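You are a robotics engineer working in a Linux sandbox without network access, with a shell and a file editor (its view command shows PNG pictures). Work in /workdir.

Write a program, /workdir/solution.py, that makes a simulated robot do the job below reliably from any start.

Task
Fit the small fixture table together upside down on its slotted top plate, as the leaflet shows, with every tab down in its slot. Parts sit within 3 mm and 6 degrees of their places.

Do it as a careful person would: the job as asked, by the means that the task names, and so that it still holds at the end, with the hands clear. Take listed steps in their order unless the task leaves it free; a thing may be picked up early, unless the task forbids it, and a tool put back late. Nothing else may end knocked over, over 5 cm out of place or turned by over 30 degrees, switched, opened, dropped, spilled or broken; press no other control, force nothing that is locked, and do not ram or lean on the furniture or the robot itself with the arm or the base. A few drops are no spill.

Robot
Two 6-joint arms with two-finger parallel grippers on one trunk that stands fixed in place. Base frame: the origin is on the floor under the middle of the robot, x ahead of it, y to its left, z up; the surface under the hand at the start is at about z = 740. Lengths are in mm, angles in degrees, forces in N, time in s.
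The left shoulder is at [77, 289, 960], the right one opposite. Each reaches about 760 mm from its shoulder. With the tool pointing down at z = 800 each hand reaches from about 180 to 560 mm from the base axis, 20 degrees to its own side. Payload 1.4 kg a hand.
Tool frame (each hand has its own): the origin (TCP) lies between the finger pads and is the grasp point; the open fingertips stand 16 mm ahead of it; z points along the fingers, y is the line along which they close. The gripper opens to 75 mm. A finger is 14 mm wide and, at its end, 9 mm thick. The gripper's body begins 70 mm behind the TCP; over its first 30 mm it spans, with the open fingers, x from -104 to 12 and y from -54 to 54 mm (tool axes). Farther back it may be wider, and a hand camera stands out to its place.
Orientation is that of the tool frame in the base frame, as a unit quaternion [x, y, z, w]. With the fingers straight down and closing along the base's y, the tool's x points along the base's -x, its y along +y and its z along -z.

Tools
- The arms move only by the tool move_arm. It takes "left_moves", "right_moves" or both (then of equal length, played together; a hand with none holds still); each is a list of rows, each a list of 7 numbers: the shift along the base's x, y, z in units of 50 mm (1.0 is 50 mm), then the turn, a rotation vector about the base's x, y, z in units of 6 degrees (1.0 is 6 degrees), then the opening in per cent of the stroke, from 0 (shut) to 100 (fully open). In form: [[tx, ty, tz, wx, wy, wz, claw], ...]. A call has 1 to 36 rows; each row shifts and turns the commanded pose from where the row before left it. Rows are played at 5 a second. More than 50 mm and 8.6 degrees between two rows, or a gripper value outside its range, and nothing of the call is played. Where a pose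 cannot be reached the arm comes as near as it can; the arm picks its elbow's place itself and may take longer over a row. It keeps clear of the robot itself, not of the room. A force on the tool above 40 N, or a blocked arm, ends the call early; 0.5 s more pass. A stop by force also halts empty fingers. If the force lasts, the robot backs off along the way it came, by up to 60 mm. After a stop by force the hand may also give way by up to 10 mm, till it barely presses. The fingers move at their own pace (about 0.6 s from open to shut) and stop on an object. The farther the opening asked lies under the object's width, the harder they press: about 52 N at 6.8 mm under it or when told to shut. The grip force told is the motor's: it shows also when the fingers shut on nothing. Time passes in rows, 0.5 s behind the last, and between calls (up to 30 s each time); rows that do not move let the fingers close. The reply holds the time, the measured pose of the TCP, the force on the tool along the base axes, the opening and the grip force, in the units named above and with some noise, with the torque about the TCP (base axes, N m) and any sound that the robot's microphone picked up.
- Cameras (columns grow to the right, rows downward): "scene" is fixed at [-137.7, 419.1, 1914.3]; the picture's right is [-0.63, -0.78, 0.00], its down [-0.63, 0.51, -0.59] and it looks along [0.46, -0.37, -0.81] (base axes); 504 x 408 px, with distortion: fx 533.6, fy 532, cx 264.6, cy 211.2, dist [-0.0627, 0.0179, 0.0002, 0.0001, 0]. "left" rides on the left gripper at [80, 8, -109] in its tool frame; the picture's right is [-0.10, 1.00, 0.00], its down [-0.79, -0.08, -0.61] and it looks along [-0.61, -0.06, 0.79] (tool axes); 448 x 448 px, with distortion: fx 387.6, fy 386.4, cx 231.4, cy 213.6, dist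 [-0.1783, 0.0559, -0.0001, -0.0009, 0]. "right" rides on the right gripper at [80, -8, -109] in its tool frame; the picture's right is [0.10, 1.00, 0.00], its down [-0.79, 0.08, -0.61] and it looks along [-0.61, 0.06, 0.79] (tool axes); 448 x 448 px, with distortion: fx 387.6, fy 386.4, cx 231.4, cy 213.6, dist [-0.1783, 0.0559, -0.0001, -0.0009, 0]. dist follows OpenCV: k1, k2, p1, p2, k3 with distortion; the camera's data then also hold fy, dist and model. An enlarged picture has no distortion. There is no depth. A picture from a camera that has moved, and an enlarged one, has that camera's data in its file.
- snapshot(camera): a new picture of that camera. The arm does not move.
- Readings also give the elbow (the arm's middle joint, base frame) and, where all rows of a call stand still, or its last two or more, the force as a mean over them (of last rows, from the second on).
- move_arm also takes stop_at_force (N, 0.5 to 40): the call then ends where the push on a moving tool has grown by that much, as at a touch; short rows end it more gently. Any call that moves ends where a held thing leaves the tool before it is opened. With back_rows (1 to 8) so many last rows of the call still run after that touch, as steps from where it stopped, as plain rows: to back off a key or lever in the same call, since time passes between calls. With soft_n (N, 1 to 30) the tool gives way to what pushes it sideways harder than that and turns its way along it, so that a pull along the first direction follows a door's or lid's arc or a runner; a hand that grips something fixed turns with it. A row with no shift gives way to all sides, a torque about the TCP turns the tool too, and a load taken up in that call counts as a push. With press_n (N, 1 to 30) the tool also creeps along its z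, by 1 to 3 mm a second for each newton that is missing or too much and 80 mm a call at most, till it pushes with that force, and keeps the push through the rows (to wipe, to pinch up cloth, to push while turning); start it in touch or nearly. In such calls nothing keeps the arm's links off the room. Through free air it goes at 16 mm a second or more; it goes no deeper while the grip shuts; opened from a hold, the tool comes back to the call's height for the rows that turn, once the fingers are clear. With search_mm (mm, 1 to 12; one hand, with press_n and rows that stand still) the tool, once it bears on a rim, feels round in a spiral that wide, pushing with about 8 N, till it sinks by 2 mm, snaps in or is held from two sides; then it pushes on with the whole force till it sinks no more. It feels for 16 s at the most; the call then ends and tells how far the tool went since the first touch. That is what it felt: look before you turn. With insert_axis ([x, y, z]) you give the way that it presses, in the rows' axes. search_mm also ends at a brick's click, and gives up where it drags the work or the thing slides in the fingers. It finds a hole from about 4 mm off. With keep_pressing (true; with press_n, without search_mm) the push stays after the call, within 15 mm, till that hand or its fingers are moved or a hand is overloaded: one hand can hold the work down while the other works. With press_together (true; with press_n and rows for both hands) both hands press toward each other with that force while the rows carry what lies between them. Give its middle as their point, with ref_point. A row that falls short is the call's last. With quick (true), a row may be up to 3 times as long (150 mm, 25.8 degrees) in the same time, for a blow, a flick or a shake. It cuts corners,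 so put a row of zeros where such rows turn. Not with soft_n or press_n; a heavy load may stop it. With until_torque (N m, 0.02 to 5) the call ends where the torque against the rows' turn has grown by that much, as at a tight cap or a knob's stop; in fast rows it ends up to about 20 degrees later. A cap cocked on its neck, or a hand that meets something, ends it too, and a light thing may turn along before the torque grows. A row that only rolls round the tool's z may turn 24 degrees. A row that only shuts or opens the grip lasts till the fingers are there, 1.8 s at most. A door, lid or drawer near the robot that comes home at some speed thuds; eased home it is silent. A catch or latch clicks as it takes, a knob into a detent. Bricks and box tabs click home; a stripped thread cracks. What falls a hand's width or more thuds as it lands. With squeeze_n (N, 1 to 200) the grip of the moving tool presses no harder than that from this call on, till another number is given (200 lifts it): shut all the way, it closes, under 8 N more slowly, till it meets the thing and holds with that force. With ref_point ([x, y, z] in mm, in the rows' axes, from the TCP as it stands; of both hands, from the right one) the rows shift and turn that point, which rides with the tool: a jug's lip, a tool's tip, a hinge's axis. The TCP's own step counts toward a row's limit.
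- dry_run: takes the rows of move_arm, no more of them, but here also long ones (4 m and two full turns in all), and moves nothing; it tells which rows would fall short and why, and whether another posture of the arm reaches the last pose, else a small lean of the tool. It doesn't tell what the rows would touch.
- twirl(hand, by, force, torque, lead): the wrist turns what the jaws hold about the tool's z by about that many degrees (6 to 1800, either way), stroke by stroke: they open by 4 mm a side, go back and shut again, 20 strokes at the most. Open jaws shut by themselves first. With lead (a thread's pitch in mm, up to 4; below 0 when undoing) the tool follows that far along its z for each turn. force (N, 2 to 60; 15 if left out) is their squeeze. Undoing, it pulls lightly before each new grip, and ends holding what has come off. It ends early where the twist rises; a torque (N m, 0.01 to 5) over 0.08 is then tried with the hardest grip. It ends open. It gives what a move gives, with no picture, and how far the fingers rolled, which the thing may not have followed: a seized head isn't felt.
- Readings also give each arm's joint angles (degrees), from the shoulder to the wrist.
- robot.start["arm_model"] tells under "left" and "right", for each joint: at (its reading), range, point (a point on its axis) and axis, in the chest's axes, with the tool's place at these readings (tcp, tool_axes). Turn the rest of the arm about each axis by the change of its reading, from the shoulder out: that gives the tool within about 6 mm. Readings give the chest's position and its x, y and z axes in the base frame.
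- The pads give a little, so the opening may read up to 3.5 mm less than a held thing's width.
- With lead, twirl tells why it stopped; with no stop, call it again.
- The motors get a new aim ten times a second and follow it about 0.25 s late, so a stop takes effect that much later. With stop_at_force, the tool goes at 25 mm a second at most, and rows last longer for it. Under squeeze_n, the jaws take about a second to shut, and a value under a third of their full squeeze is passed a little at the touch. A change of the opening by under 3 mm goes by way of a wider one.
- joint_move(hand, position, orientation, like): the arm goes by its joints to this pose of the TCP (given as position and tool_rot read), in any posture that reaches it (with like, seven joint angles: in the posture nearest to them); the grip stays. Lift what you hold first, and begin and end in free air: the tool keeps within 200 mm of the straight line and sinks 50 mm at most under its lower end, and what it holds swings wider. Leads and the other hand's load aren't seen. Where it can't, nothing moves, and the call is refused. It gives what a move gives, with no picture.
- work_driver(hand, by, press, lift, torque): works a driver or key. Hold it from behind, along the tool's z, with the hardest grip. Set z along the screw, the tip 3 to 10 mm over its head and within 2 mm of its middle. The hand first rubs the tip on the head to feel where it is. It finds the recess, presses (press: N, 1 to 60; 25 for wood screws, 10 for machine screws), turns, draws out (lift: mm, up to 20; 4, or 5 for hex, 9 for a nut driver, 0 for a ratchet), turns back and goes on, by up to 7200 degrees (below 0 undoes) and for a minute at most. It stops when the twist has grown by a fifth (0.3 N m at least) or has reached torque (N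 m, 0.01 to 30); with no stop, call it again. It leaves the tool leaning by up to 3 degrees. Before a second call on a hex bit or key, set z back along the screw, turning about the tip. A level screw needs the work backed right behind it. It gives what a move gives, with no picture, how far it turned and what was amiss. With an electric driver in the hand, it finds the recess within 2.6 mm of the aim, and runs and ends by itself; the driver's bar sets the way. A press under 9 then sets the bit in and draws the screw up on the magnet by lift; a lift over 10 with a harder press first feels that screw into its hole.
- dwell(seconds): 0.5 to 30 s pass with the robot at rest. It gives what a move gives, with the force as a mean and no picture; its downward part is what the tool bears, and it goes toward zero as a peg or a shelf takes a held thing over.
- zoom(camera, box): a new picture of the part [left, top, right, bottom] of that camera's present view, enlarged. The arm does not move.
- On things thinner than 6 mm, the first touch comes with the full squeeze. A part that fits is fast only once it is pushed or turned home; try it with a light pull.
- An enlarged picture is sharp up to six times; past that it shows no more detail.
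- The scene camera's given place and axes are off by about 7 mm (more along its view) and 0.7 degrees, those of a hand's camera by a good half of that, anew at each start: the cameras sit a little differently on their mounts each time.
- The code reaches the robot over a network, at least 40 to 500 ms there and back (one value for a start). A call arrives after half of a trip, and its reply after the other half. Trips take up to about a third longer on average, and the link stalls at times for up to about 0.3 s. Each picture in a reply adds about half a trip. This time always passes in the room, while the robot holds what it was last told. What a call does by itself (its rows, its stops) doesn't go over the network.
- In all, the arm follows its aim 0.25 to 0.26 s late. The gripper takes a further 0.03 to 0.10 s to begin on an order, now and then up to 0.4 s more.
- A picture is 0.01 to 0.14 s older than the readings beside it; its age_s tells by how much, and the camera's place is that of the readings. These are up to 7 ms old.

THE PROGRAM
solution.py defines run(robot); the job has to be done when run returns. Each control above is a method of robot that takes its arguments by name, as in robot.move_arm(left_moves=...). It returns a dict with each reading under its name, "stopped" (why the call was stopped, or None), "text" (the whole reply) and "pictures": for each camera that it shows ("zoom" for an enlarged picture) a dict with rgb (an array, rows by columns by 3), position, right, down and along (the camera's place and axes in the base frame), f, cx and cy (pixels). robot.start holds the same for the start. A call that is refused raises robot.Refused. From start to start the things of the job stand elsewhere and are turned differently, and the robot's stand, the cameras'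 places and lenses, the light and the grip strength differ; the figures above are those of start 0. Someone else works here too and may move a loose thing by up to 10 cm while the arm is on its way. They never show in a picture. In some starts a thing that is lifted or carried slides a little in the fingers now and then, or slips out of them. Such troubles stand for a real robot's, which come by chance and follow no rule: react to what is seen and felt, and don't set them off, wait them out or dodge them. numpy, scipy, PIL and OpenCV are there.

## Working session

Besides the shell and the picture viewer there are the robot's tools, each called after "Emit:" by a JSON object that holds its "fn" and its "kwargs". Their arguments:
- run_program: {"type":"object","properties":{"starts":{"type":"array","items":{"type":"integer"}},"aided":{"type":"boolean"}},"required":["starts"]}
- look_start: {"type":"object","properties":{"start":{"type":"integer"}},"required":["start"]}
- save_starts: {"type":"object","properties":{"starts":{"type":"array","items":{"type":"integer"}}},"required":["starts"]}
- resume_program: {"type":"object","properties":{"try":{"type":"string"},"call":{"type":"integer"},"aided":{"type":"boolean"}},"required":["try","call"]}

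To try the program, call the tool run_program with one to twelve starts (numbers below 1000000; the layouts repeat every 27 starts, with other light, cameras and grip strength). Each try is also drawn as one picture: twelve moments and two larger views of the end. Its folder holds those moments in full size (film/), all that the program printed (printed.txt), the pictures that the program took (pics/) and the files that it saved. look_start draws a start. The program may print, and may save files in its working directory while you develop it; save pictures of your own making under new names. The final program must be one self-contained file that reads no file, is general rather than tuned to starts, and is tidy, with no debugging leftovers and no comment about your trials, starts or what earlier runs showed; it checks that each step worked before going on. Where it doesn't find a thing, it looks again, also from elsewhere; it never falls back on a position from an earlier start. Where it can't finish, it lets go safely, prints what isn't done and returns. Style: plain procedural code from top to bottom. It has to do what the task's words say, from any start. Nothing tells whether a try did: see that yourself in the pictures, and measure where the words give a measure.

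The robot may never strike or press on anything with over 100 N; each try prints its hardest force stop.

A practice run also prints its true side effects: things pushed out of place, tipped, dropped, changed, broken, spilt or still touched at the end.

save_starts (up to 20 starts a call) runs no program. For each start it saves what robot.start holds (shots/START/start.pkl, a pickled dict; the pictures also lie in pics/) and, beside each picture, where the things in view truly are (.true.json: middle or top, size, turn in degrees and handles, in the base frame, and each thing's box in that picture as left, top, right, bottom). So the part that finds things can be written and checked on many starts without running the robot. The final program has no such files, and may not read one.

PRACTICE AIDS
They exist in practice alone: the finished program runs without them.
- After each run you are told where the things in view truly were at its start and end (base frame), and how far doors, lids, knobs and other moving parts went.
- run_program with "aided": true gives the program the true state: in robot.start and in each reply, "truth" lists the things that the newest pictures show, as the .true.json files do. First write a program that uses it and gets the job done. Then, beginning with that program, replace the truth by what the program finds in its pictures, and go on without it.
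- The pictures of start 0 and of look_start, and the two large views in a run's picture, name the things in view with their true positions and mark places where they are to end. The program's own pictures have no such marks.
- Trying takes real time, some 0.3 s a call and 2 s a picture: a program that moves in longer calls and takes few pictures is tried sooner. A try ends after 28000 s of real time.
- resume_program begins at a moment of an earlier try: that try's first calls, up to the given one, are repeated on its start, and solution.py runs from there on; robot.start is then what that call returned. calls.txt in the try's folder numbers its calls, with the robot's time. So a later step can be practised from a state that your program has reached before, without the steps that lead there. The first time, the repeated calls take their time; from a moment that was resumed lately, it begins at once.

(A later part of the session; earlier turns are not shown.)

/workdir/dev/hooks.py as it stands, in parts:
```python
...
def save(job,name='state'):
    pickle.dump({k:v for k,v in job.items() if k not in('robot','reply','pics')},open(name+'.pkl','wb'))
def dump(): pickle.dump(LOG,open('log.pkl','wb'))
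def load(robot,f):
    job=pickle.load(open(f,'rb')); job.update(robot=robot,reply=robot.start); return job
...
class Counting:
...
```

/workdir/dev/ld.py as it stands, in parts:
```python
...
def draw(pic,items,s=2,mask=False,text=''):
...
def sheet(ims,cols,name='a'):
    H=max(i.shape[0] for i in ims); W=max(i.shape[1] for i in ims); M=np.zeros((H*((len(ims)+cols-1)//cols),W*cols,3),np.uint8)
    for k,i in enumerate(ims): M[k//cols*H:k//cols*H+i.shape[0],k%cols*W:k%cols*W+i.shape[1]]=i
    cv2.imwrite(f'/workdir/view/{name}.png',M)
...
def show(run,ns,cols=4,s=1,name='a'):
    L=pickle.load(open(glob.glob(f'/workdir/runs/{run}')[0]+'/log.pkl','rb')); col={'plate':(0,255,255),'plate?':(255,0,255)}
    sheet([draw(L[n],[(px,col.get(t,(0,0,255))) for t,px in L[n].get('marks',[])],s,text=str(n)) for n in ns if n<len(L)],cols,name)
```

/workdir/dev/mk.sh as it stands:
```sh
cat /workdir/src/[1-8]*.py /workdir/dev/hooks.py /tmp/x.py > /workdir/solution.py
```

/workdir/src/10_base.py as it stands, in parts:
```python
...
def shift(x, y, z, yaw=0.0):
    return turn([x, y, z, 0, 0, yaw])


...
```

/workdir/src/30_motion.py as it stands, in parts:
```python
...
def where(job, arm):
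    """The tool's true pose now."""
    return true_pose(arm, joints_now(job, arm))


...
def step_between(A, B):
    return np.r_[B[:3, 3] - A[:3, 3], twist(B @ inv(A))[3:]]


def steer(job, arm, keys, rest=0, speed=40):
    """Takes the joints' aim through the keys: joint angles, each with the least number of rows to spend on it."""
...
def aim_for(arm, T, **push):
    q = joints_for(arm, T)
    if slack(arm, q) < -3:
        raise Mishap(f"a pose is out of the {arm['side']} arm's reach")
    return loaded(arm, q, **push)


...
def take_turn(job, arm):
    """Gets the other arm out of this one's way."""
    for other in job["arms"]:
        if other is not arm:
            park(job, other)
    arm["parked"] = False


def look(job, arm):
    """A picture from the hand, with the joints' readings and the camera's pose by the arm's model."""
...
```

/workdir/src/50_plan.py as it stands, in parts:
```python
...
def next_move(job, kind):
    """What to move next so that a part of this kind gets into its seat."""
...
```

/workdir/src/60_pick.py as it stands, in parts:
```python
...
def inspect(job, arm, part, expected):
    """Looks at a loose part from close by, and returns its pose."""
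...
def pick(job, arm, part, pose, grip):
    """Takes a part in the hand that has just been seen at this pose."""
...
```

View /workdir/runs/027_start3/film.png

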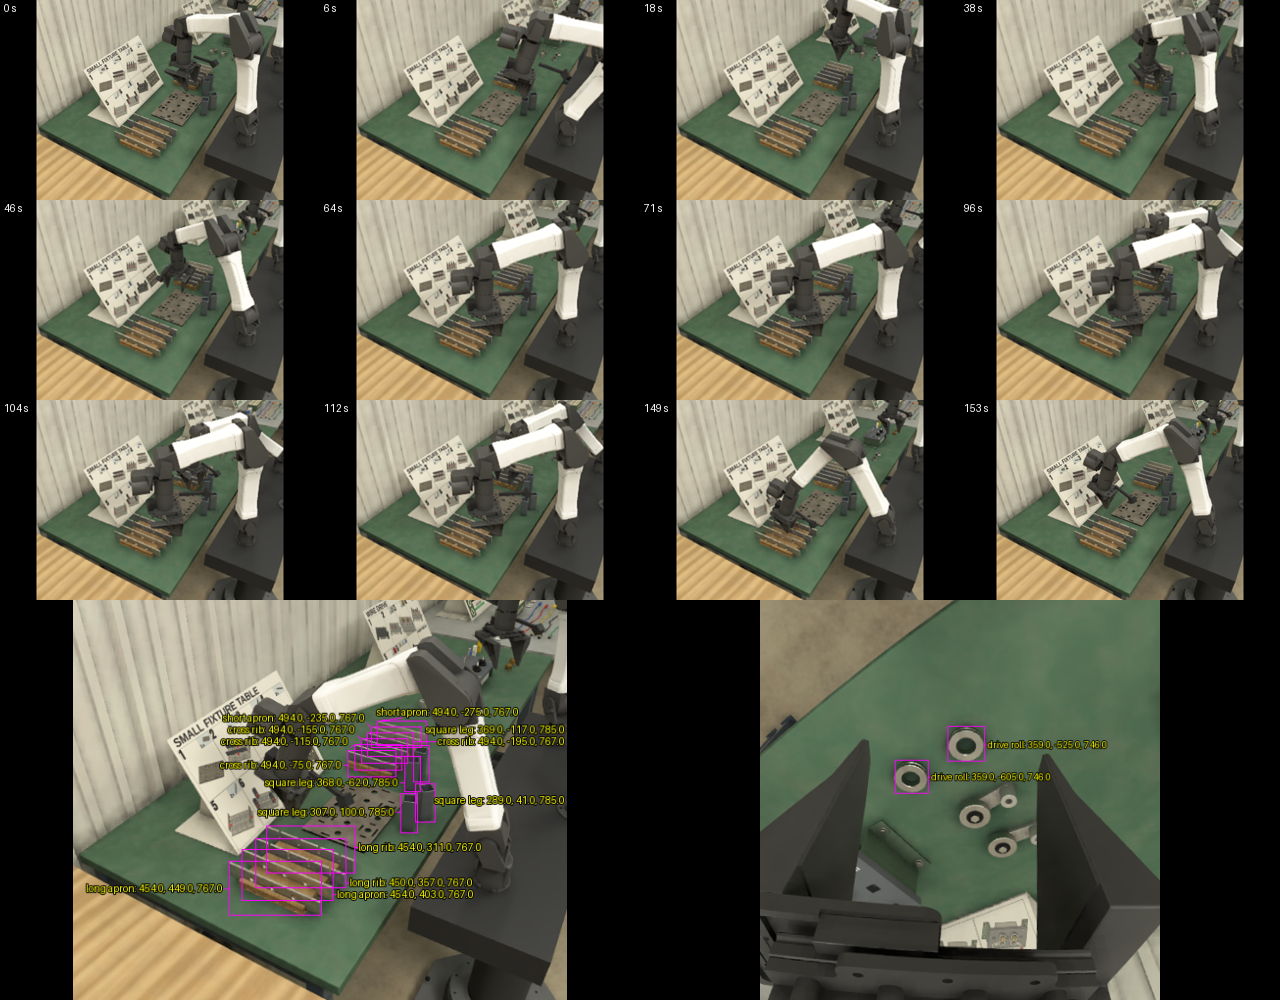

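```bash
cd /workdir; for d in runs/02[3-7]*; do echo "== $d: $(grep -c MOVE $d/log.txt) moves; $(tail -1 $d/log.txt | cut -c1-150)"; done; grep -A6 MOVE runs/026_start0/log.txt | head -24 | cut -c1-150; grep -l "left the tool" runs/*/printed.txt runs/*/log.txt
```

```text
== runs/023_start0: 0 moves; [ 0.38 -0.25  0.22  0.02 -0.01  0.04]
== runs/023_start1: 0 moves; [-0.5   0.39  0.8  -0.06 -0.04  0.09]
== runs/024_start29: 0 moves; [-0.2   0.33  0.02 -0.03  0.03  0.02]
== runs/024_start32: 0 moves; [-0.14  0.63 -0.05  0.03  0.08  0.04]
== runs/024_start38: 0 moves; [ 0.47 -0.34  0.18 -0.05 -0.04  0.01]
== runs/024_start41: 0 moves; [-0.23  0.46  0.14  0.03  0.02  0.  ]
== runs/024_start43: 0 moves; [-0.33  0.49 -0.09  0.04  0.1   0.  ]
== runs/024_start49: 0 moves; [-0.42  0.52  0.18 -0.03 -0.02  0.07]
== runs/025_start16: 8 moves; MISHAP a pose is out of the left arm's reach
== runs/025_start2: 4 moves; MISHAP a cross rib is not where it was seen
== runs/025_start4: 1 moves; MISHAP a long rib does not go into its seat
== runs/026_start0: 3 moves; MISHAP the plate is not where it was
== runs/026_start16: 16 moves;  919.1 plate #91 0.98 256 [0.4 2.6 1.3 0.  0.2 0.1] [0.2 0.2 0.3]
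== runs/026_start2: 9 moves; MISHAP a pose is out of the right arm's reach
== runs/026_start4: 3 moves; MISHAP the plate is not where it was
== runs/027_start0: 2 moves; MISHAP the left arm was stopped: stopped in row 10 (left hand): the held thing left the tool; the commanded pose is now the measured one
== runs/027_start20: 16 moves;  973.3 seat #107 1.00 96 [-0.1 -0.3 -0.2  0.   0.  -0. ]
== runs/027_start22: 13 moves; MISHAP the plate is not where it was
== runs/027_start3: 1 moves; MISHAP the left arm was stopped: stopped in row 10 (left hand): the held thing left the tool; the commanded pose is now the measured one
== runs/027_start5: 15 moves;  885.3 seat #107 1.00 96 [-0.4 -0.3 -1.2  0.1 -0.   0.1]
== runs/027_start9: 2 moves; MISHAP the left arm was stopped: stopped in row 9 (left hand): the held thing left the tool; the commanded pose is now the measured one
 152.6 MOVE  long rib left (35, 52.45) [519.1 198.1] [540.1  -6.9] seat 
 192.4 inspect #28 long rib 0.96 [ 1. -2.  0.  0.  0.  0.] [ 1.2 -0.2  0.3 -0.   0.1  0.1]
 198.2 above  [ 0.8 -0.7  2.9 -0.2 -0.2  0.1]
 200.6 grasp  [-0.5 -0.4  0.2 -0.1 -0.   0.1] 4.5
 200.6 held #29 0.69 99 [ 0.   0.1 -0.   0.   0.1  0.1]
 207.8 plate #30 0.88 251 [ 0.2 -1.4 -1.8 -0.   0.1 -0. ] [0.1 0.2 0.2]
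 207.8 held #30 0.67 96 [ 0.  -0.2 -0.1  0.   0.  -0.1]
--
 229.2 MOVE  long rib left (20, 0.0) [519.8 243.8] [464.4  -4.3] seat 
 235.1 inspect #32 long rib 0.98 [2. 0. 0. 0. 0. 0.] [ 1.2  0.5  0.2 -0.   0.1  0.1]
 240.6 above  [-0.   0.3  3.8  0.1 -0.2  0.2]
 242.7 grasp  [ 0.5  0.2 -0.   0.   0.1 -0.2] 4.3
 242.7 held #33 0.83 100 [ 0.  -0.1  0.   0.   0.  -0.2]
 250.9 plate #34 0.78 104 [-3.3 -1.9 -1.5  0.1  0.2 -0.1] [0.2 0.3 0.3]
 250.9 held #34 0.43 52 [ 0.   0.6  0.  -0.  -0.  -1. ]
--
 340.6 MOVE  cross rib right (35, 0.0) [ 550.2 -233. ] [504.   73.3] seat 
 353.8 inspect #40 cross rib 1.00 [1. 0. 0. 0. 0. 0.] [-0.7  0.   0.8  0.  -0.  -0.3]
 359.8 above  [-0.9 -0.1  4.1  0.2 -0.2 -0.2]
 362.0 grasp  [ 0.1  0.3  0.2  0.1 -0.2  0.1] 4.2
 362.0 held #41 0.79 79 [0.  0.2 0.  0.  0.  0.2]
 368.2 plate? #42 1.00 24 [ 0.1 -3.5 -2.4 -0.1  0.  -0.1] [0.6 0.3 0.6]
 368.2 plate? #42 1.00 24 [ 0.1 -3.5 -2.3 -0.1  0.  -0.1] [0.6 0.3 0.6]
runs/027_start0/printed.txt
runs/027_start3/printed.txt
runs/027_start9/printed.txt
runs/027_start0/log.txt
runs/027_start3/log.txt
runs/027_start9/log.txt
```

```bash
cd /workdir; grep -E "slid|MOVE|SLID" runs/027_start20/log.txt | cut -c1-110 | head -90
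```

```text
 127.3 MOVE  long rib left (20, 0.0) [438.6 315.3] [465.4  67.5] seat 
 165.1    slid  0.78 93 [ 0.  -0.1  1.1 -0.   0.3  0.1]
 173.1    slid  0.82 99 [ 0.1  0.1 -1.   0.   0.4  0.1]
 186.7    slid  0.79 95 [-0.  -0.4 -3.7  0.  -0.3 -0.2]
 186.7 SLID #31
 195.0 MOVE  long rib left (20, 0.0) [439.6 267.8] [388.6  66.7] seat 
 209.6    slid  0.76 91 [ 0.1 -0.2  0.8 -0.   0.2 -0.2]
 217.9    slid  0.82 98 [-0.  -0.2 -2.   0.   0.2  0.2]
 232.0    slid  0.82 99 [ 0.1  0.  -0.   0.  -0.1 -0.1]
 240.7 MOVE  leg right (20, 0.0) [ 332.8 -255.8] [ 318. -376.]  
 288.0 MOVE  cross rib right (35, 0.0) [ 487.2 -238.2] [426.5 146.3] seat 
 302.4    slid  0.84 84 [ 0.1  0.3  0.4 -0.  -0.  -0. ]
 309.3    slid  0.81 81 [ 0.1  0.1 -5.1 -0.   0.2 -0.1]
 309.3 SLID #42
 319.6    slid  0.88 88 [ 0.1  0.1 -0.4 -0.   0.2  0.1]
 327.8 MOVE  cross rib right (12, 0.0) [ 486.5 -198.1] [426.5  41.1] seat 
 342.9    slid  0.81 81 [ 0.   0.3  0.2 -0.  -0.1 -0.1]
 349.9    slid  0.92 92 [ 0.   0.5 -6.7 -0.   0.  -0.1]
 349.9 SLID #47
 360.1    slid  0.94 94 [-0.   0.  -0.4 -0.   0.   0. ]
 368.5 MOVE  cross rib right (12, 0.0) [ 485.5 -158.3] [427.  -10.9] seat 
 381.9    slid  0.79 79 [ 0.1  0.3  0.2 -0.  -0.  -0.1]
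 387.7    slid  0.91 91 [ 0.   0.5 -4.5 -0.  -0.  -0.2]
 397.9    slid  0.94 94 [ 0.1 -0.  -0.  -0.  -0.1  0. ]
 406.3 MOVE  cross rib right (20, 0.0) [ 484.3 -118.3] [425.6  93.8] seat 
 418.0    slid  0.81 81 [ 0.   0.8 -4.2 -0.  -0.  -0. ]
 423.8    slid  0.86 86 [-0.   0.6 -6.6 -0.   0.1 -0.3]
 423.8 SLID #57
 433.9    slid  0.92 92 [ 0. -0. -0. -0.  0.  0.]
 442.1 MOVE  long apron left (20, 0.0) [439.3 407.5] [350.   66.3] seat 
 463.0    slid  0.82 107 [ 0.  -0.3 -0.7  0.  -0.3  0.2]
 471.0    slid  0.90 117 [ 0.  -0.2 -1.2  0.  -0.3  0.1]
 485.7    slid  0.90 119 [ 0.   0.2  0.8  0.  -0.3  0. ]
 494.4 MOVE  long apron left (20, 0.0) [438.6 359.7] [503.2  68.9] seat 
 508.8    slid  0.78 103 [ 0.  -0.3 -1.   0.  -0.3  0.1]
 517.0    slid  0.86 112 [ 0.  -0.3 -1.7  0.  -0.1  0. ]
 537.8    slid  0.86 112 [ 0.  -0.3 -1.8  0.  -0.1  0.1]
 546.5 MOVE  short apron right (12, 0.0) [ 489.1 -318.3] [429.1 -48.7] seat onward
 568.1    slid  0.81 88 [ 0.   0.   1.9 -0.   0.3  0.1]
 575.1    slid  0.89 96 [ 0.   0.5 -4.4 -0.  -0.  -0.1]
 589.7    slid  0.96 104 [ 0.1 -0.1  0.6 -0.  -0.2  0. ]
 594.9 MOVE  short apron left (12, 0.0) [427.7 -49.6] [424.8 183.3] seat 
 616.8    slid  0.86 93 [-0.  -0.6 -4.3  0.   0.   0.1]
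 623.4    slid  0.93 100 [ 0.  -0.7 -5.3  0.  -0.   0. ]
 623.4 SLID #76
 638.4    slid  0.93 100 [-0.   0.1  0.8 -0.  -0.1 -0.1]
 646.8 MOVE  short apron right (12, 0.0) [ 487.6 -278.4] [429.  -48.3] seat 
 663.3    slid  0.79 85 [ 0.1  0.   2.  -0.   0.4  0.1]
 670.0    slid  0.94 102 [ 0.2 -0.   0.6 -0.   0.1 -0.1]
 684.6    slid  0.92 99 [ 0.   0.4 -3.8 -0.  -0.  -0.1]
 693.5 MOVE  leg right (20, 0.0) [ 265.9 -317. ] [484.7 -29.2] seat 
 743.8 MOVE  leg left (20, 0.0) [301.2 -21.3] [484.  163.6] seat 
 798.0 MOVE  leg right (20, 0.0) [ 315.5 -375.1] [371.1 -30.5] seat 
 847.5 MOVE  leg left (20, 0.0) [ 338.1 -165.7] [369.3 162.6] seat 
```

```bash
cd /workdir; for s in 20 22 5; do echo == $s; grep -E "MOVE|SLID|SEEN| seat #|slid" runs/027_start$s/log.txt | awk '/MOVE/{printf "\n%s %s %s %s %s|", $3,$4,$5,$6,$7} /SLID/{printf " SLID"} /slid/{gsub(/[\[\]]/," "); printf " s%s",$7} /SEEN/{gsub(/[\[\]]/," "); printf " z=%s;", $5} / seat #/{gsub(/[\[\]]/," "); printf " seat=%s",$8}'; done
```

```text
== 20

long rib left (20, 0.0)| s1.1 s-1. z=59.7; s-3.7 SLID z=-1.4; seat=0.2
long rib left (20, 0.0)| s0.8 s-2. z=55.9; s-0. z=0.4; seat=0.3
leg right (20, 0.0) [|
cross rib right (35, 0.0)| s0.4 s-5.1 SLID z=53.3; s-0.4 z=-0.4; seat=0.2
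cross rib right (12, 0.0)| s0.2 s-6.7 SLID z=50.4; s-0.4 z=-4.1; seat=0.2
cross rib right (12, 0.0)| s0.2 s-4.5 z=58.2; s-0. z=-0.1; seat=-0.
cross rib right (20, 0.0)| s-4.2 s-6.6 SLID z=49.5; s-0. z=-4.1; seat=0.1
long apron left (20, 0.0)| s-0.7 s-1.2 z=55.8; s0.8 z=0.3; seat=0.7
long apron left (20, 0.0)| s-1. s-1.7 z=53.8; s-1.8 z=1.2; seat=0.1
short apron right (12, 0.0)| s1.9 s-4.4 z=56.1; s0.6 z=-0.7;
short apron left (12, 0.0)| seat=-0. s-4.3 s-5.3 SLID z=50.; s0.8 z=-5.5; seat=0.4
short apron right (12, 0.0)| s2. s0.6 z=53.2; s-3.8 z=-0.7; seat=0.6
leg right (20, 0.0) [| z=57.5; z=-0.4; seat=-1.6
leg left (20, 0.0) [301.2| z=60.1; z=-0.9; seat=-0.3
leg right (20, 0.0) [| z=56.7; z=-0.7; seat=-1.1
leg left (20, 0.0) [| z=63.1; z=35.3; z=51.4; z=35.8; z=50.4; z=-0.7; seat=-0.2== 22

long rib left (20, 0.0)| s0.5 s-0.1 z=53.1; s-0.1 z=0.9; seat=0.4
long rib left (20, 0.0)| s-0.2 s-0.3 z=55.5; s-0.2 z=1.; seat=0.4
cross rib right (42, 0.0)| s-0.1 s-0.6 z=55.9; s-0.7 z=0.5; seat=0.4
cross rib left (42, 0.0)| s-1.5 s-0.9 z=50.8; s1.9 z=17.7; s1.3 z=45.1; s-0.4 z=1.; seat=0.7
cross rib right (35, 0.0)| s-1.5 s-1.6 z=50.5; s-1.6 z=0.5; seat=0.5
cross rib right (20, 0.0)| s-2.8 s-3.5 SLID z=46.; s0.9 z=-3.2; seat=0.6
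long apron left (35, 52.45)| s3.7 s-4.7 SLID z=43.4; s3. SLID z=-2.6; s0.7 z=58.2; s0.1 z=-2.6; s-0.3 z=45.3; s0.3 z=-3.1; s0.2 z=45.; s1.2 z=-3.7; seat=0.1
long apron left (20, 0.0)| s-1.2 s-2.2 z=52.8; s-2.3 z=1.5; seat=0.8
short apron right (12, 0.0)| s-2.9 s-7.2 SLID z=41.; s-1.4 z=-1.5;
short apron left (20, 0.0)| seat=-0.2 s-1.8 s-4.8 SLID z=48.6; s1.8 z=-2.6; seat=0.5
short apron right (12, 0.0)| s-4.1 s-7.5 SLID z=39.; s1. z=-4.2; seat=0.4
leg left (20, 0.0) [315.8| z=58.7; z=-1.2; seat=-0.5
leg right (42, 0.0) [610.6|== 5

long rib left (20, 0.0)| s0.1 s-0.2 z=55.6; s-0.1 z=1.; seat=0.4
long rib left (20, 0.0)| s-0.2 s-0.3 z=57.4; s-0.1 z=1.1; seat=0.5
cross rib left (28, 0.0)| s-4.2 s-4. SLID z=50.6; s0.3 z=-2.4; seat=0.4
cross rib right (20, 0.0)| s-4.8 s-4.5 SLID z=53.8; s0. z=-3.7; seat=0.4
cross rib right (20, 0.0)| s-5.4 s-4.6 SLID z=43.7; s0.1 z=-4.; seat=0.1
cross rib right (20, 0.0)| s-4.7 s-4.3 SLID z=52.4; s-0.1 z=-3.7; seat=0.2
long apron left (20, 0.0)| s-2.7 s-2.6 z=55.6; s-2.6 z=2.2; s-3.1 z=45.2; s-2. z=1.9; s-2.1 z=45.7; s-1.8 z=-0.5; s-2.6 z=47.7; s-2.4 z=2.; seat=-0.2
long apron left (20, 0.0)| s-0.2 s-2.8 z=53.5; s-3.1 z=1.5; seat=0.4
short apron right (20, 0.0)| s-4.4 s-3.7 z=57.8; s-3.5 SLID z=-4.;
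short apron left (20, 0.0)| seat=0. s-3.7 s-10.4 SLID z=42.2; s0.1 z=-5.1; seat=0.3
short apron right (20, 0.0)| s-4.8 s-3.7 z=55.4; s-3.5 SLID z=-3.9; seat=0.5
leg left (28, 0.0) [557.5| z=56.2; z=-0.5; seat=-0.1
leg right (20, 0.0) [| z=58.8; z=-0.5; seat=-1.2
leg left (20, 0.0) [236.| z=55.5; z=-0.9; seat=-0.3
leg right (20, 0.0) [| z=55.1; z=-0.9; seat=-1.2
```

```bash
cd /workdir; cp /tmp/x.py dev/x_full.py; cat > /tmp/x.py <<'E'
def run(robot):
    job=load(Counting(robot),'/workdir/runs/027_start0/states/80.pkl')
    try:
        move=next_move(job,'long rib'); arm,part=move['arm'],move['part']
        take_turn(job,arm); pose=inspect(job,arm,part,move['source']); pick(job,arm,part,pose,move['grip'])
        T=where(job,arm)
        for h in (6,12,20,30,45,60,80,100):
            steer(job,arm,[(aim_for(arm,shift(0,0,h)@T),2)])
            r=job['reply']; pic=look(job,arm)
            print(h,r['t'],step_between(T,where(job,arm)).round(1),r['left_force'],r['left_gripper_width'],r['left_gripper_force'])
    except Mishap as m:
        print('MISHAP',m,job['reply']['text']); look(job,arm)
    finally:
        save(job); dump()
E
sh dev/mk.sh
```

```text
(no output)
```

Emit:
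{"fn": "resume_program", "kwargs": {"try": "027_start0", "call": 80}}

```text
start 0: the program ran to its end; ended at 215 s after 17 calls; force stops 0; side effects: none; picture: runs/028_start0/film.png
truly, at the start (base frame, mm): long rib middle [504.0, 257.0, 767.0], turned 0.0 degrees; long rib middle [504.0, 211.0, 767.0], turned 0.0 degrees; cross rib middle [544.0, -175.0, 767.0], turned 0.0 degrees; cross rib middle [544.0, -215.0, 767.0], turned 0.0 degrees; cross rib middle [544.0, -255.0, 767.0], turned 0.0 degrees; cross rib middle [544.0, -295.0, 767.0], turned 0.0 degrees; long apron middle [504.0, 349.0, 767.0], turned 0.0 degrees; long apron middle [504.0, 303.0, 767.0], turned 0.0 degrees; short apron middle [544.0, -335.0, 767.0], turned 0.0 degrees; short apron middle [544.0, -375.0, 767.0], turned 0.0 degrees; square leg middle [456.0, -459.0, 785.0], turned -9.0 degrees; square leg middle [593.0, -492.0, 785.0], turned 80.0 degrees; square leg middle [372.0, -153.0, 785.0], turned 42.0 degrees; square leg middle [423.0, -282.0, 785.0], turned -150.0 degrees; drive roll middle [409.0, -625.0, 746.0], turned -90.0 degrees; drive roll middle [409.0, -705.0, 746.0], turned -90.0 degrees
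truly, at the end (base frame, mm): long rib middle [499.0, 257.0, 767.0], turned 0.0 degrees; long rib middle [528.0, 0.0, 767.0], turned -89.0 degrees; cross rib middle [544.0, -175.0, 767.0], turned 0.0 degrees; cross rib middle [544.0, -215.0, 767.0], turned 0.0 degrees; cross rib middle [544.0, -255.0, 767.0], turned 0.0 degrees; cross rib middle [544.0, -295.0, 767.0], turned 0.0 degrees; long apron middle [504.0, 349.0, 767.0], turned 0.0 degrees; long apron middle [504.0, 303.0, 767.0], turned 0.0 degrees; short apron middle [544.0, -335.0, 767.0], turned 0.0 degrees; short apron middle [544.0, -375.0, 767.0], turned 0.0 degrees; square leg middle [456.0, -459.0, 785.0], turned -9.0 degrees; square leg middle [593.0, -492.0, 785.0], turned 80.0 degrees; square leg middle [372.0, -153.0, 785.0], turned 42.0 degrees; square leg middle [423.0, -282.0, 785.0], turned -150.0 degrees; slotted top plate middle [489.0, 10.0, 743.0], turned -90.0 degrees; drive roll middle [409.0, -625.0, 746.0], turned -90.0 degrees
6 208.4 [-0.7  1.2  1.5 -0.   0.2  0.1] [2.4, 0.0, -3.8] 4.6 52.2
12 210.0 [-2.4  0.9  3.1  0.1  0.6  0.1] [1.3, -0.3, -4.5] 4.6 51.4
20 211.6 [-4.   0.9  9.8  0.1  0.7  0.1] [0.2, 0.4, -3.9] 4.6 51.8
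30 213.4 [ 5.3 -0.  32.7 -0.2 -1.5  0.1] [0.4, -0.4, -0.2] 0.0 35.5
MISHAP the left arm was stopped: stopped in row 1 (left hand): the held thing left the tool; the commanded pose is now the measured one t: 214.8
left_position: [507.8, 258.1, 807.3]
left_tool_rot: [0.014, 0.989, 0.011, 0.145]
left_force: [-5.3, 0.6, 0.2]
left_ft_torque: [-0.03, 0.02, 0.06]
left_gripper_width: 0.0
left_gripper_force: 35.6
left_joint angles: [6.0, 41.7, 0.0, 87.3, 34.6, 92.8, 4.0]
left_elbow: [252.0, 280.7, 1155.2]
right_position: [263.9, -455.6, 976.5]
right_tool_rot: [0.341, 0.94, 0.012, -0.009]
right_force: [0.3, 0.3, 0.3]
right_ft_torque: [0.02, -0.03, 0.04]
right_gripper_width: 75.1
right_gripper_force: 0.0
right_joint angles: [-38.3, 7.4, 0.0, 97.8, 76.2, 88.9, 1.6]
right_elbow: [101.5, -331.1, 1224.5]
left joints allow a turn about the tool's z of: [120.0, -110.0]
chest position: [-0.0, 0.0, 960.0]
chest axes: [[1.0, 0.0, 0.0], [0.0, 1.0, 0.0], [0.0, 0.0, 1.0]]
stopped in row 1 (left hand): the held thing left the tool; the commanded pose is now the measured one
```

```bash
cd /workdir; python3 -c "
exec(open('dev/ld.py').read())
show('027_start22',[92,93,94,95,96,97],3,1)
"
```

```text
(no output)
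```

View /workdir/view/a.png

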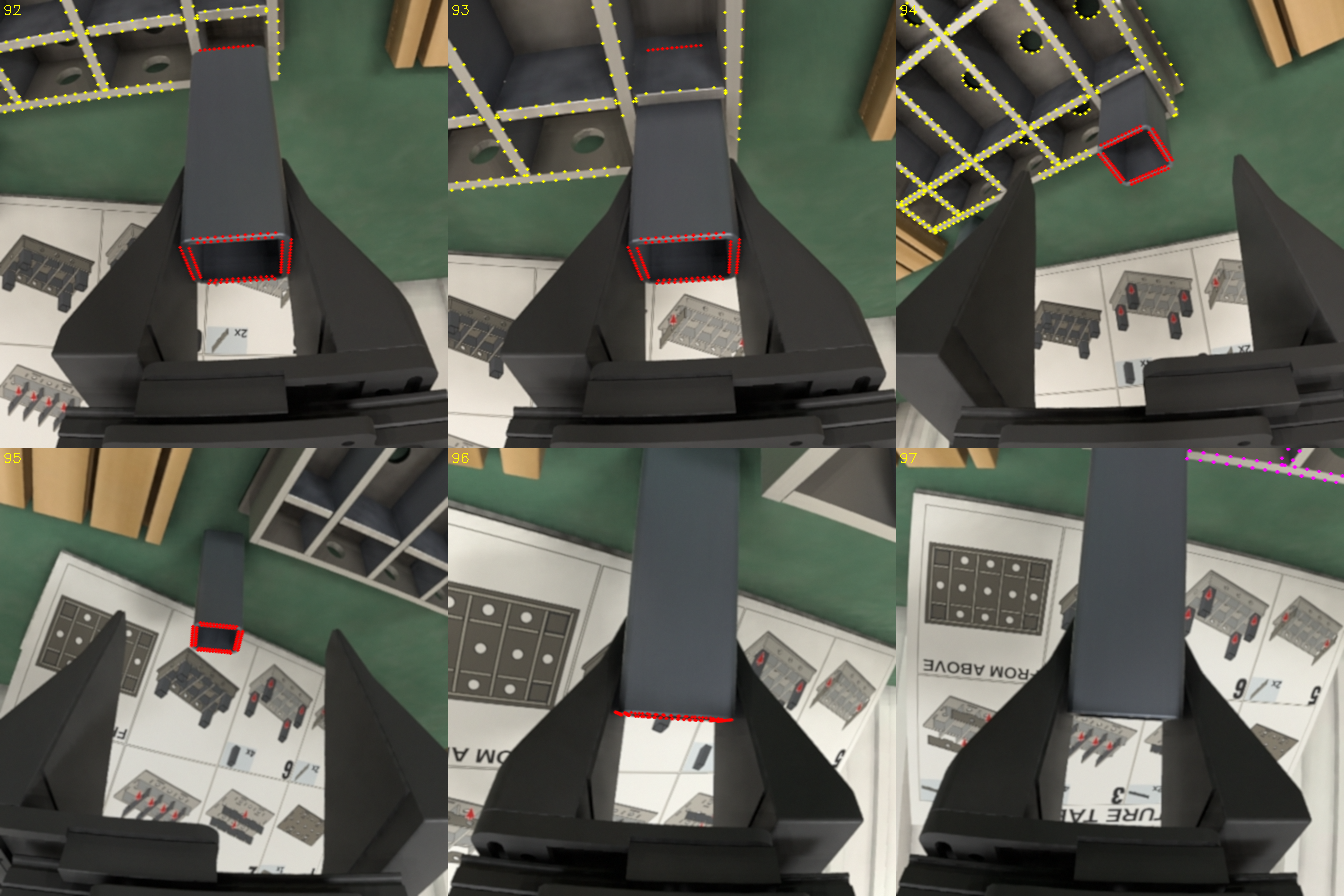

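```bash
cd /workdir; sed -n '/229.2 MOVE/,/340.6 MOVE/p' runs/026_start0/log.txt | cut -c1-120 | head -50; python3 -c "
exec(open('dev/ld.py').read())
L=pickle.load(open('runs/026_start0/log.pkl','rb')); M=pickle.load(open('runs/025_start4/log.pkl','rb'))
sheet([draw(p,[],1,text=str(p['n'])) for p in L[33:36]+M[29:32]],3)
"; grep -E "held|SEEN|MOVE" runs/025_start4/log.txt | cut -c1-120| head
```

```text
 229.2 MOVE  long rib left (20, 0.0) [519.8 243.8] [464.4  -4.3] seat 
 235.1 inspect #32 long rib 0.98 [2. 0. 0. 0. 0. 0.] [ 1.2  0.5  0.2 -0.   0.1  0.1]
 240.6 above  [-0.   0.3  3.8  0.1 -0.2  0.2]
 242.7 grasp  [ 0.5  0.2 -0.   0.   0.1 -0.2] 4.3
 242.7 held #33 0.83 100 [ 0.  -0.1  0.   0.   0.  -0.2]
 250.9 plate #34 0.78 104 [-3.3 -1.9 -1.5  0.1  0.2 -0.1] [0.2 0.3 0.3]
 250.9 held #34 0.43 52 [ 0.   0.6  0.  -0.  -0.  -1. ]
 252.4   feel  [ 0.  -0.  55.5  0.   0.   0. ] -> [-1.8  0.2 54.4 -0.   0.3 -0.1]
 254.1   feel  [-3.5 -3.5 19.  -3.5  2.2  0. ] -> [-6.  -4.5 16.4 -3.6  2.5  0. ]
 256.1   feel  [-3.5 -3.5  7.  -3.5  2.2  0. ] -> [-1.9 -0.6  9.9 -2.8  1.8 -0. ]
 259.1   feel  [ 0.  -0.  55.5  0.   0.   0. ] -> [-1.2 -1.5 47.4 -0.4  0.2 -0.1]
 259.1 plate #35 0.84 121 [ 0.1 -0.4 -1.4  0.1  0.1 -0.1] [0.2 0.2 0.3]
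 259.1 held #35 0.60 72 [-0.  -0.5 -0.   0.  -0.   1.1]
 260.6   feel  [ 0.  -0.  55.5  0.   0.   0. ] -> [-0.3 -1.4 50.8 -0.2  0.3  0.2]
 262.2   feel  [ 3.5  3.5 19.   3.5 -2.2  0. ] -> [ 0.7  0.8 13.5  2.9 -1.9  0.1]
 264.2   feel  [ 3.5  3.5  7.   3.5 -2.2  0. ] -> [ 2.5  2.2 10.   3.3 -1.9 -0. ]
 267.3   feel  [ 0.  -0.  55.5  0.   0.   0. ] -> [-0.2 -0.5 49.8 -0.1  0.3 -0.1]
 267.3 plate #36 0.82 113 [ 0.7  0.7 -1.3  0.1  0.2  0.1] [0.2 0.2 0.3]
 267.3 held #36 0.75 88 [ 0.  -0.3  0.   0.   0.  -0. ]
 268.8   feel  [ 0.  -0.  55.5  0.   0.   0. ] -> [ 0.3 -0.6 51.3 -0.1  0.2 -0.3]
 270.4   feel  [ 3.5 -3.5 19.  -3.5 -2.2  0. ] -> [ 5.3 -5.9 22.6 -3.5 -1.9 -0. ]
 272.4   feel  [ 3.5 -3.5  7.  -3.5 -2.2  0. ] -> [ 2.3 -4.6  7.3 -3.5 -1.7 -0. ]
 275.8   feel  [-0.8  4.1  3.  -2.4 -2.2  0. ] -> [ 1.5  1.2  6.5 -2.9 -1.8  0.5]
 279.0   feel  [0.  0.  1.  2.1 0.5 0. ] -> [ 4.1 -2.6  4.9  1.8 -0.2 -1. ]
 281.4   feel  [ 0.   0.   1.  -2.1  0.   0. ] -> [ 0.9  8.   4.7 -0.8 -0.5  1.3]
 283.0   feel  [0. 0. 0. 0. 0. 0.] -> [ 2.2  5.5  5.1  1.  -0.5  0.4]
 287.0   feel  [0. 0. 0. 0. 0. 0.] -> [ 2.3 -2.   5.  -0.5 -0.7 -0.2]
 290.7   feel  [0. 0. 0. 0. 0. 0.] -> [ 2.9  0.6  5.1  0.2 -0.8 -0.6]
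 293.8   feel  [ 0.  -0.  55.5  0.   0.   0. ] -> [ 0.9 -2.2 46.4 -0.7 -0.4 -0.3]
 293.8 plate #37 0.82 116 [ 0.4  0.4 -1.2  0.1  0.1  0.1] [0.2 0.3 0.3]
 293.8 held #37 0.69 82 [-0.  -0.  -0.1  0.   0.   0.1]
 295.3   feel  [ 0.  -0.  55.5  0.   0.   0. ] -> [ 1.3 -2.4 46.1 -0.8 -0.4 -0.2]
 296.9   feel  [-3.5  3.5 19.   3.5  2.2  0. ] -> [-3.   5.4 20.   3.6  1.6 -0.2]
 298.9   feel  [-3.5  3.5  7.   3.5  2.2  0. ] -> [-3.1  3.1  8.5  3.3  1.8 -0.3]
 302.3   feel  [ 1.6 -2.6  3.   2.4  2.2  0. ] -> [ 2.2 -0.1  8.   3.   1.5 -0. ]
 305.6   feel  [ 0.   0.   1.  -2.1 -0.5  0. ] -> [ 3.5  5.3  4.7 -0.8 -1.2 -1.3]
 307.9   feel  [0.  0.  1.  2.1 0.  0. ] -> [ 3.7  2.5  5.3  1.9 -1.3  1. ]
 309.5   feel  [0. 0. 0. 0. 0. 0.] -> [ 3.5  3.9  4.9  0.9 -0.8  0.1]
 313.3   feel  [0. 0. 0. 0. 0. 0.] -> [ 3.1  2.   5.4  0.7 -0.8 -0.1]
 317.0   feel  [0. 0. 0. 0. 0. 0.] -> [ 2.1  0.4  5.   0.3 -0.9 -0.4]
 320.1   feel  [ 0.  -0.  55.5  0.   0.   0. ] -> [ 0.8 -2.3 46.7 -0.5 -0.2 -0.1]
 320.1 plate #38 0.78 111 [-0.6 -0.7 -1.2  0.1  0.1 -0. ] [0.2 0.2 0.3]
 320.1 held #38 0.65 77 [-0.  0. -0.  0.  0.  0.]
 321.5   feel  [ 0.  -0.  55.5  0.   0.   0. ] -> [ 0.6 -2.1 46.5 -0.5 -0.2 -0.1]
 323.1   feel  [-3.5 -3.5 19.  -3.5  2.2  0. ] -> [-2.8 -5.3 18.1 -3.5  2.2  0. ]
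 325.1   feel  [-3.5 -3.5  7.  -3.5  2.2  0. ] -> [-3.9 -4.   9.  -3.5  2.2 -0.2]
 328.5   feel  [ 2.4  3.5  3.  -2.4  2.2  0. ] -> [ 0.3 -0.4  5.4 -3.8  1.7 -0.5]
 331.7   feel  [ 0.   0.   1.   2.1 -0.5  0. ] -> [-1.3 -2.7 -0.9  1.4 -0.2  0.6]
 333.4   feel  [0. 0. 0. 0. 0. 0.] -> [-1.3 -1.9 -0.6 -0.4 -0.   0.3]
 340.6 plate #39 0.93 274 [ 1.1  2.  -0.3  0.1 -0.2  0.1] [0.1 0.1 0.3]
 142.7 MOVE  long rib left (20, 0.0) [459.3 296.9] [478.6  49.3] seat 
 189.8 held #29 0.23 28 [ 0.  -1.6  0.  -0.  -0.1 -0.3]
 198.3 held #30 0.35 42 [ 0.  -1.2  0.  -0.  -0.1  0.4]
 226.8 held #31 0.32 38 [ 0.  -1.5  0.1 -0.  -0.1  0.5]
 255.1 held #32 0.32 38 [ 0.  -1.5  0.  -0.  -0.   0.5]
 283.6 held #33 0.29 35 [ 0.  -1.4  0.  -0.  -0.   0.5]
 312.0 held #34 0.29 35 [ 0.  -1.6 -0.  -0.   0.   0.5]
 340.5 held #35 0.26 31 [ 0.  -1.5 -0.  -0.   0.   0.5]
```

View /workdir/view/a.png

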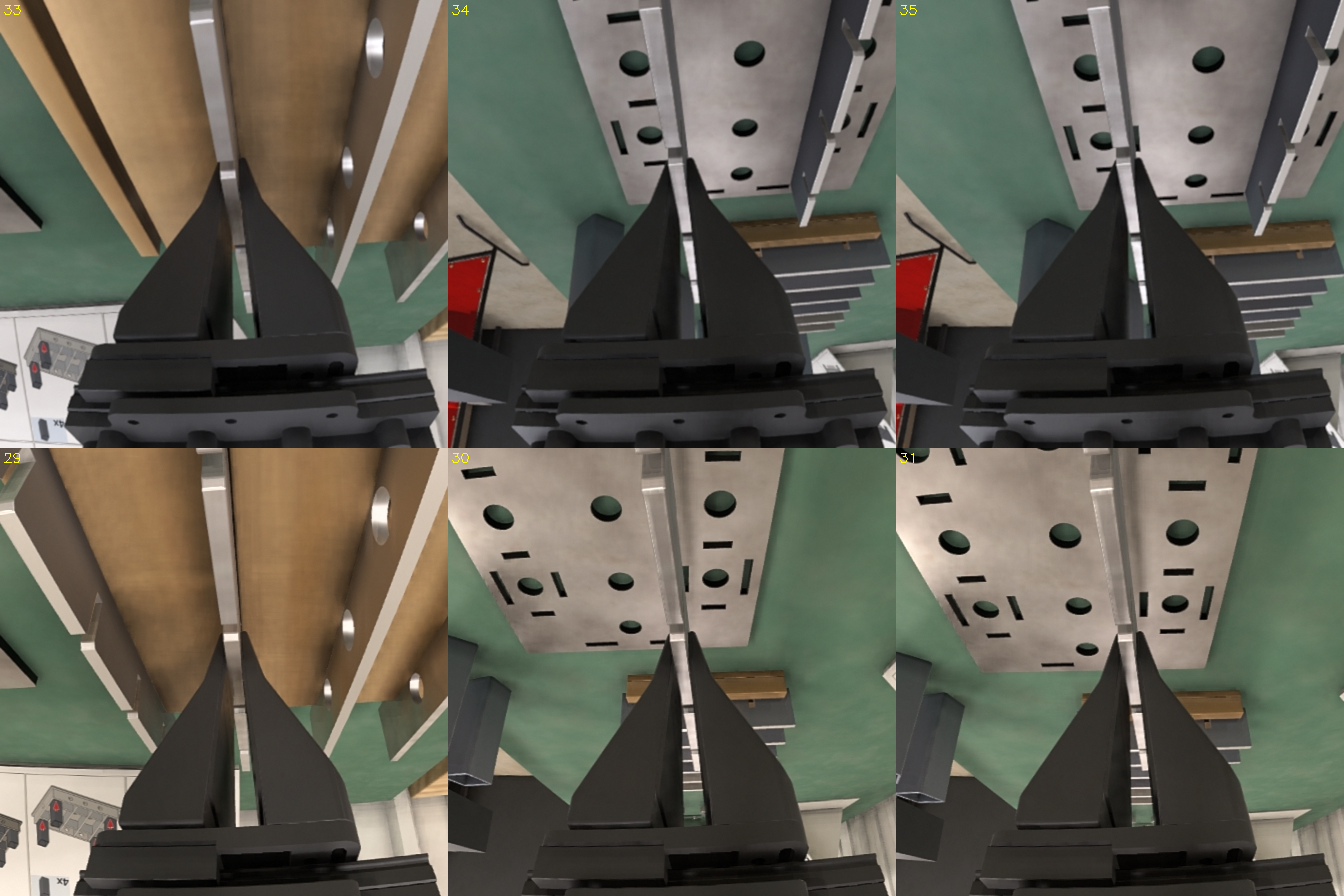

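```bash
cd /workdir; cat > dev/landing.py <<'E'
import re,glob,sys,numpy as np
T={'long rib':(52.45,22),'long apron':(52.45,30),'short apron':(24.05,24)}
for f in sorted(glob.glob(sys.argv[1]+'/log.txt')):
    out=[];kind=None
    for l in open(f):
        if 'MOVE' in l: kind=' '.join(l.split()[2:4]); out.append('\n  '+kind+':' if kind in T else '')
        if kind not in T: continue
        if 'SLID' in l: out.append('SLID')
        v=[np.array(x.split(),float) for x in re.findall(r'\[([^\]]*)\]',l)] if ('feel' in l or 'SEEN' in l) else None
        if 'feel' in l and v[0][2]==7:
            a=v[1]; out.append('L%.1f'%(a[2]-5.2-(T[kind][0]+T[kind][1]/2)*abs(np.sin(np.radians(a[4])))))
        if 'SEEN' in l and v[0][2]<25: out.append('(%.1f)'%(v[0][2]+T[kind][0]*abs(np.sin(np.radians(v[0][4])))))
    print(f,*out)
E
python3 dev/landing.py 'runs/02[67]*'
```

```text
runs/026_start0/log.txt 
  long rib: L0.0 
  long rib: L2.7 L2.7 L0.2 L1.3 L1.4 
runs/026_start16/log.txt 
  long rib: L1.6 
  long rib: L0.8      
  long apron: L-1.1 
  long apron: L0.6 L0.4 L0.4 L1.6 L-1.7  
  short apron: L-3.1 
  short apron: L-1.7    
runs/026_start2/log.txt 
  long rib: L-0.0 
  long rib: L1.2     
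  long apron: L-1.8 
  long apron: L-0.1 L-1.8 
  short apron:
runs/026_start4/log.txt 
  long rib: L0.6 
  long rib: L0.4 
runs/027_start0/log.txt 
  long rib: L0.1 (1.4) 
  long rib:
runs/027_start20/log.txt 
  long rib: L2.7 SLID (-1.3) 
  long rib: L0.5 (0.5)      
  long apron: L-1.5 (0.8) 
  long apron: L-2.3 (1.2) 
  short apron: L-1.8 (-0.7) 
  short apron: SLID L-6.1 (-5.5) 
  short apron: L-2.2 (-0.7)    
runs/027_start22/log.txt 
  long rib: L1.0 (1.1) 
  long rib: L1.8 (1.2)     
  long apron: SLID L-5.5 SLID (-2.1) L-2.2 (-2.1) L-3.3 (-2.5) L-5.2 (-2.0) 
  long apron: L-0.6 (1.5) 
  short apron: SLID L-4.5 (-1.3) 
  short apron: SLID L-3.1 (-2.5) 
  short apron: SLID L-5.1 (-3.9)  
runs/027_start3/log.txt 
  long rib:
runs/027_start5/log.txt 
  long rib: L1.9 (1.4) 
  long rib: L1.7 (1.5)     
  long apron: L-0.6 (2.9) L-1.6 (3.0) L-1.5 (0.0) L-0.2 (2.7) 
  long apron: L-0.8 (2.0) 
  short apron: L-2.4 SLID (-4.0) 
  short apron: SLID L-5.4 (-5.0) 
  short apron: L-2.1 SLID (-3.9)    
runs/027_start9/log.txt 
  long rib: L-0.1 (0.7) 
  long rib:
```

```bash
cd /workdir; python3 - <<'E'
import re,glob
rows=[]
for f in sorted(glob.glob('runs/027*/log.txt')):
    for l in open(f):
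        m=re.match(r'\s*([\d.]+) (plate\??) #(\d+) ([\d.]+) (\d+) \[([^\]]*)\] \[([^\]]*)\]',l)
        if m: rows.append((int(m[5]),float(m[4]),f[5:16],m[3],m[6],m[7]))
rows.sort()
for r in rows[:22]: print(*r)
print(len(rows), sorted(r[1] for r in rows)[:12])
E
```

```text
26 0.93 027_start22 97  0.7 -7.7  0.3  0.  -0.  -0.2 2.2 1.2 1.8
26 0.93 027_start22 97  1.2 -7.4 -0.1  0.  -0.  -0.1 2.  1.1 1.7
58 0.7 027_start22 40  2.4 -3.2 -0.3  0.1  0.  -0.3 0.3 0.2 0.2
59 0.78 027_start20 43 -0.6  0.3 -1.1 -0.3  0.  -0.2 0.2 0.1 0.1
68 0.72 027_start22 41 -1.2  0.1 -1.9 -0.2  0.4 -0.2 0.1 0.2 0.1
68 0.79 027_start5/ 41  0.7  0.3 -0.4  0.1  0.1 -0.1 0.1 0.1 0.1
70 0.95 027_start5/ 90  2.7  0.9 -0.6  0.   0.1 -0.2 0.4 0.2 0.4
75 0.69 027_start22 46  2.5 -0.5 -1.9  0.3  0.4 -0.6 0.3 0.1 0.1
78 0.95 027_start20 42 -0.7 -2.2  0.3  0.   0.2  0.1 0.3 0.1 0.2
79 0.72 027_start22 48 -0.2 -0.5 -0.5  0.1  0.3 -0.5 0.2 0.1 0.1
90 0.76 027_start22 45 -0.4  1.8  0.2  0.1  0.1  0.1 0.3 0.1 0.1
91 0.93 027_start22 74  0.3  0.4  0.9 -0.  -0.1 -0.  0.1 0.2 0.2
93 0.93 027_start5/ 96 -1.2 -1.7 -1.1 -0.1 -0.2 -0.4 0.3 0.1 0.3
95 0.9 027_start5/ 91 -0.9  0.8 -0.1  0.1 -0.2  0.3 0.2 0.1 0.2
98 0.87 027_start22 93 -1.3  0.4 -1.1  0.3 -0.1  0.3 0.2 0.1 0.2
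99 0.72 027_start22 53  0.1 -0.6 -1.4  0.1  0.3  0.1 0.1 0.1 0.1
100 0.83 027_start22 47 -0.1 -0.3  0.5  0.1  0.  -0.1 0.2 0.1 0.1
101 0.82 027_start22 58 -0.7 -0.5 -0.8 -0.1  0.1  0.2 0.1 0.1 0.1
103 1.0 027_start5/ 72  0.1  0.8  0.2 -0.1 -0.1  0.1 0.1 0.2 0.2
104 0.92 027_start20 87 -0.5 -0.7 -0.4 -0.1 -0.2 -0.4 0.2 0.1 0.2
106 0.95 027_start5/ 40  0.2 -0.5  0.   0.1  0.2 -0.  0.2 0.1 0.2
108 0.92 027_start20 92 -1.2 -0.  -0.7  0.2 -0.2  0.1 0.2 0.1 0.2
152 [0.65, 0.69, 0.69, 0.7, 0.7, 0.72, 0.72, 0.72, 0.73, 0.75, 0.76, 0.78]
```

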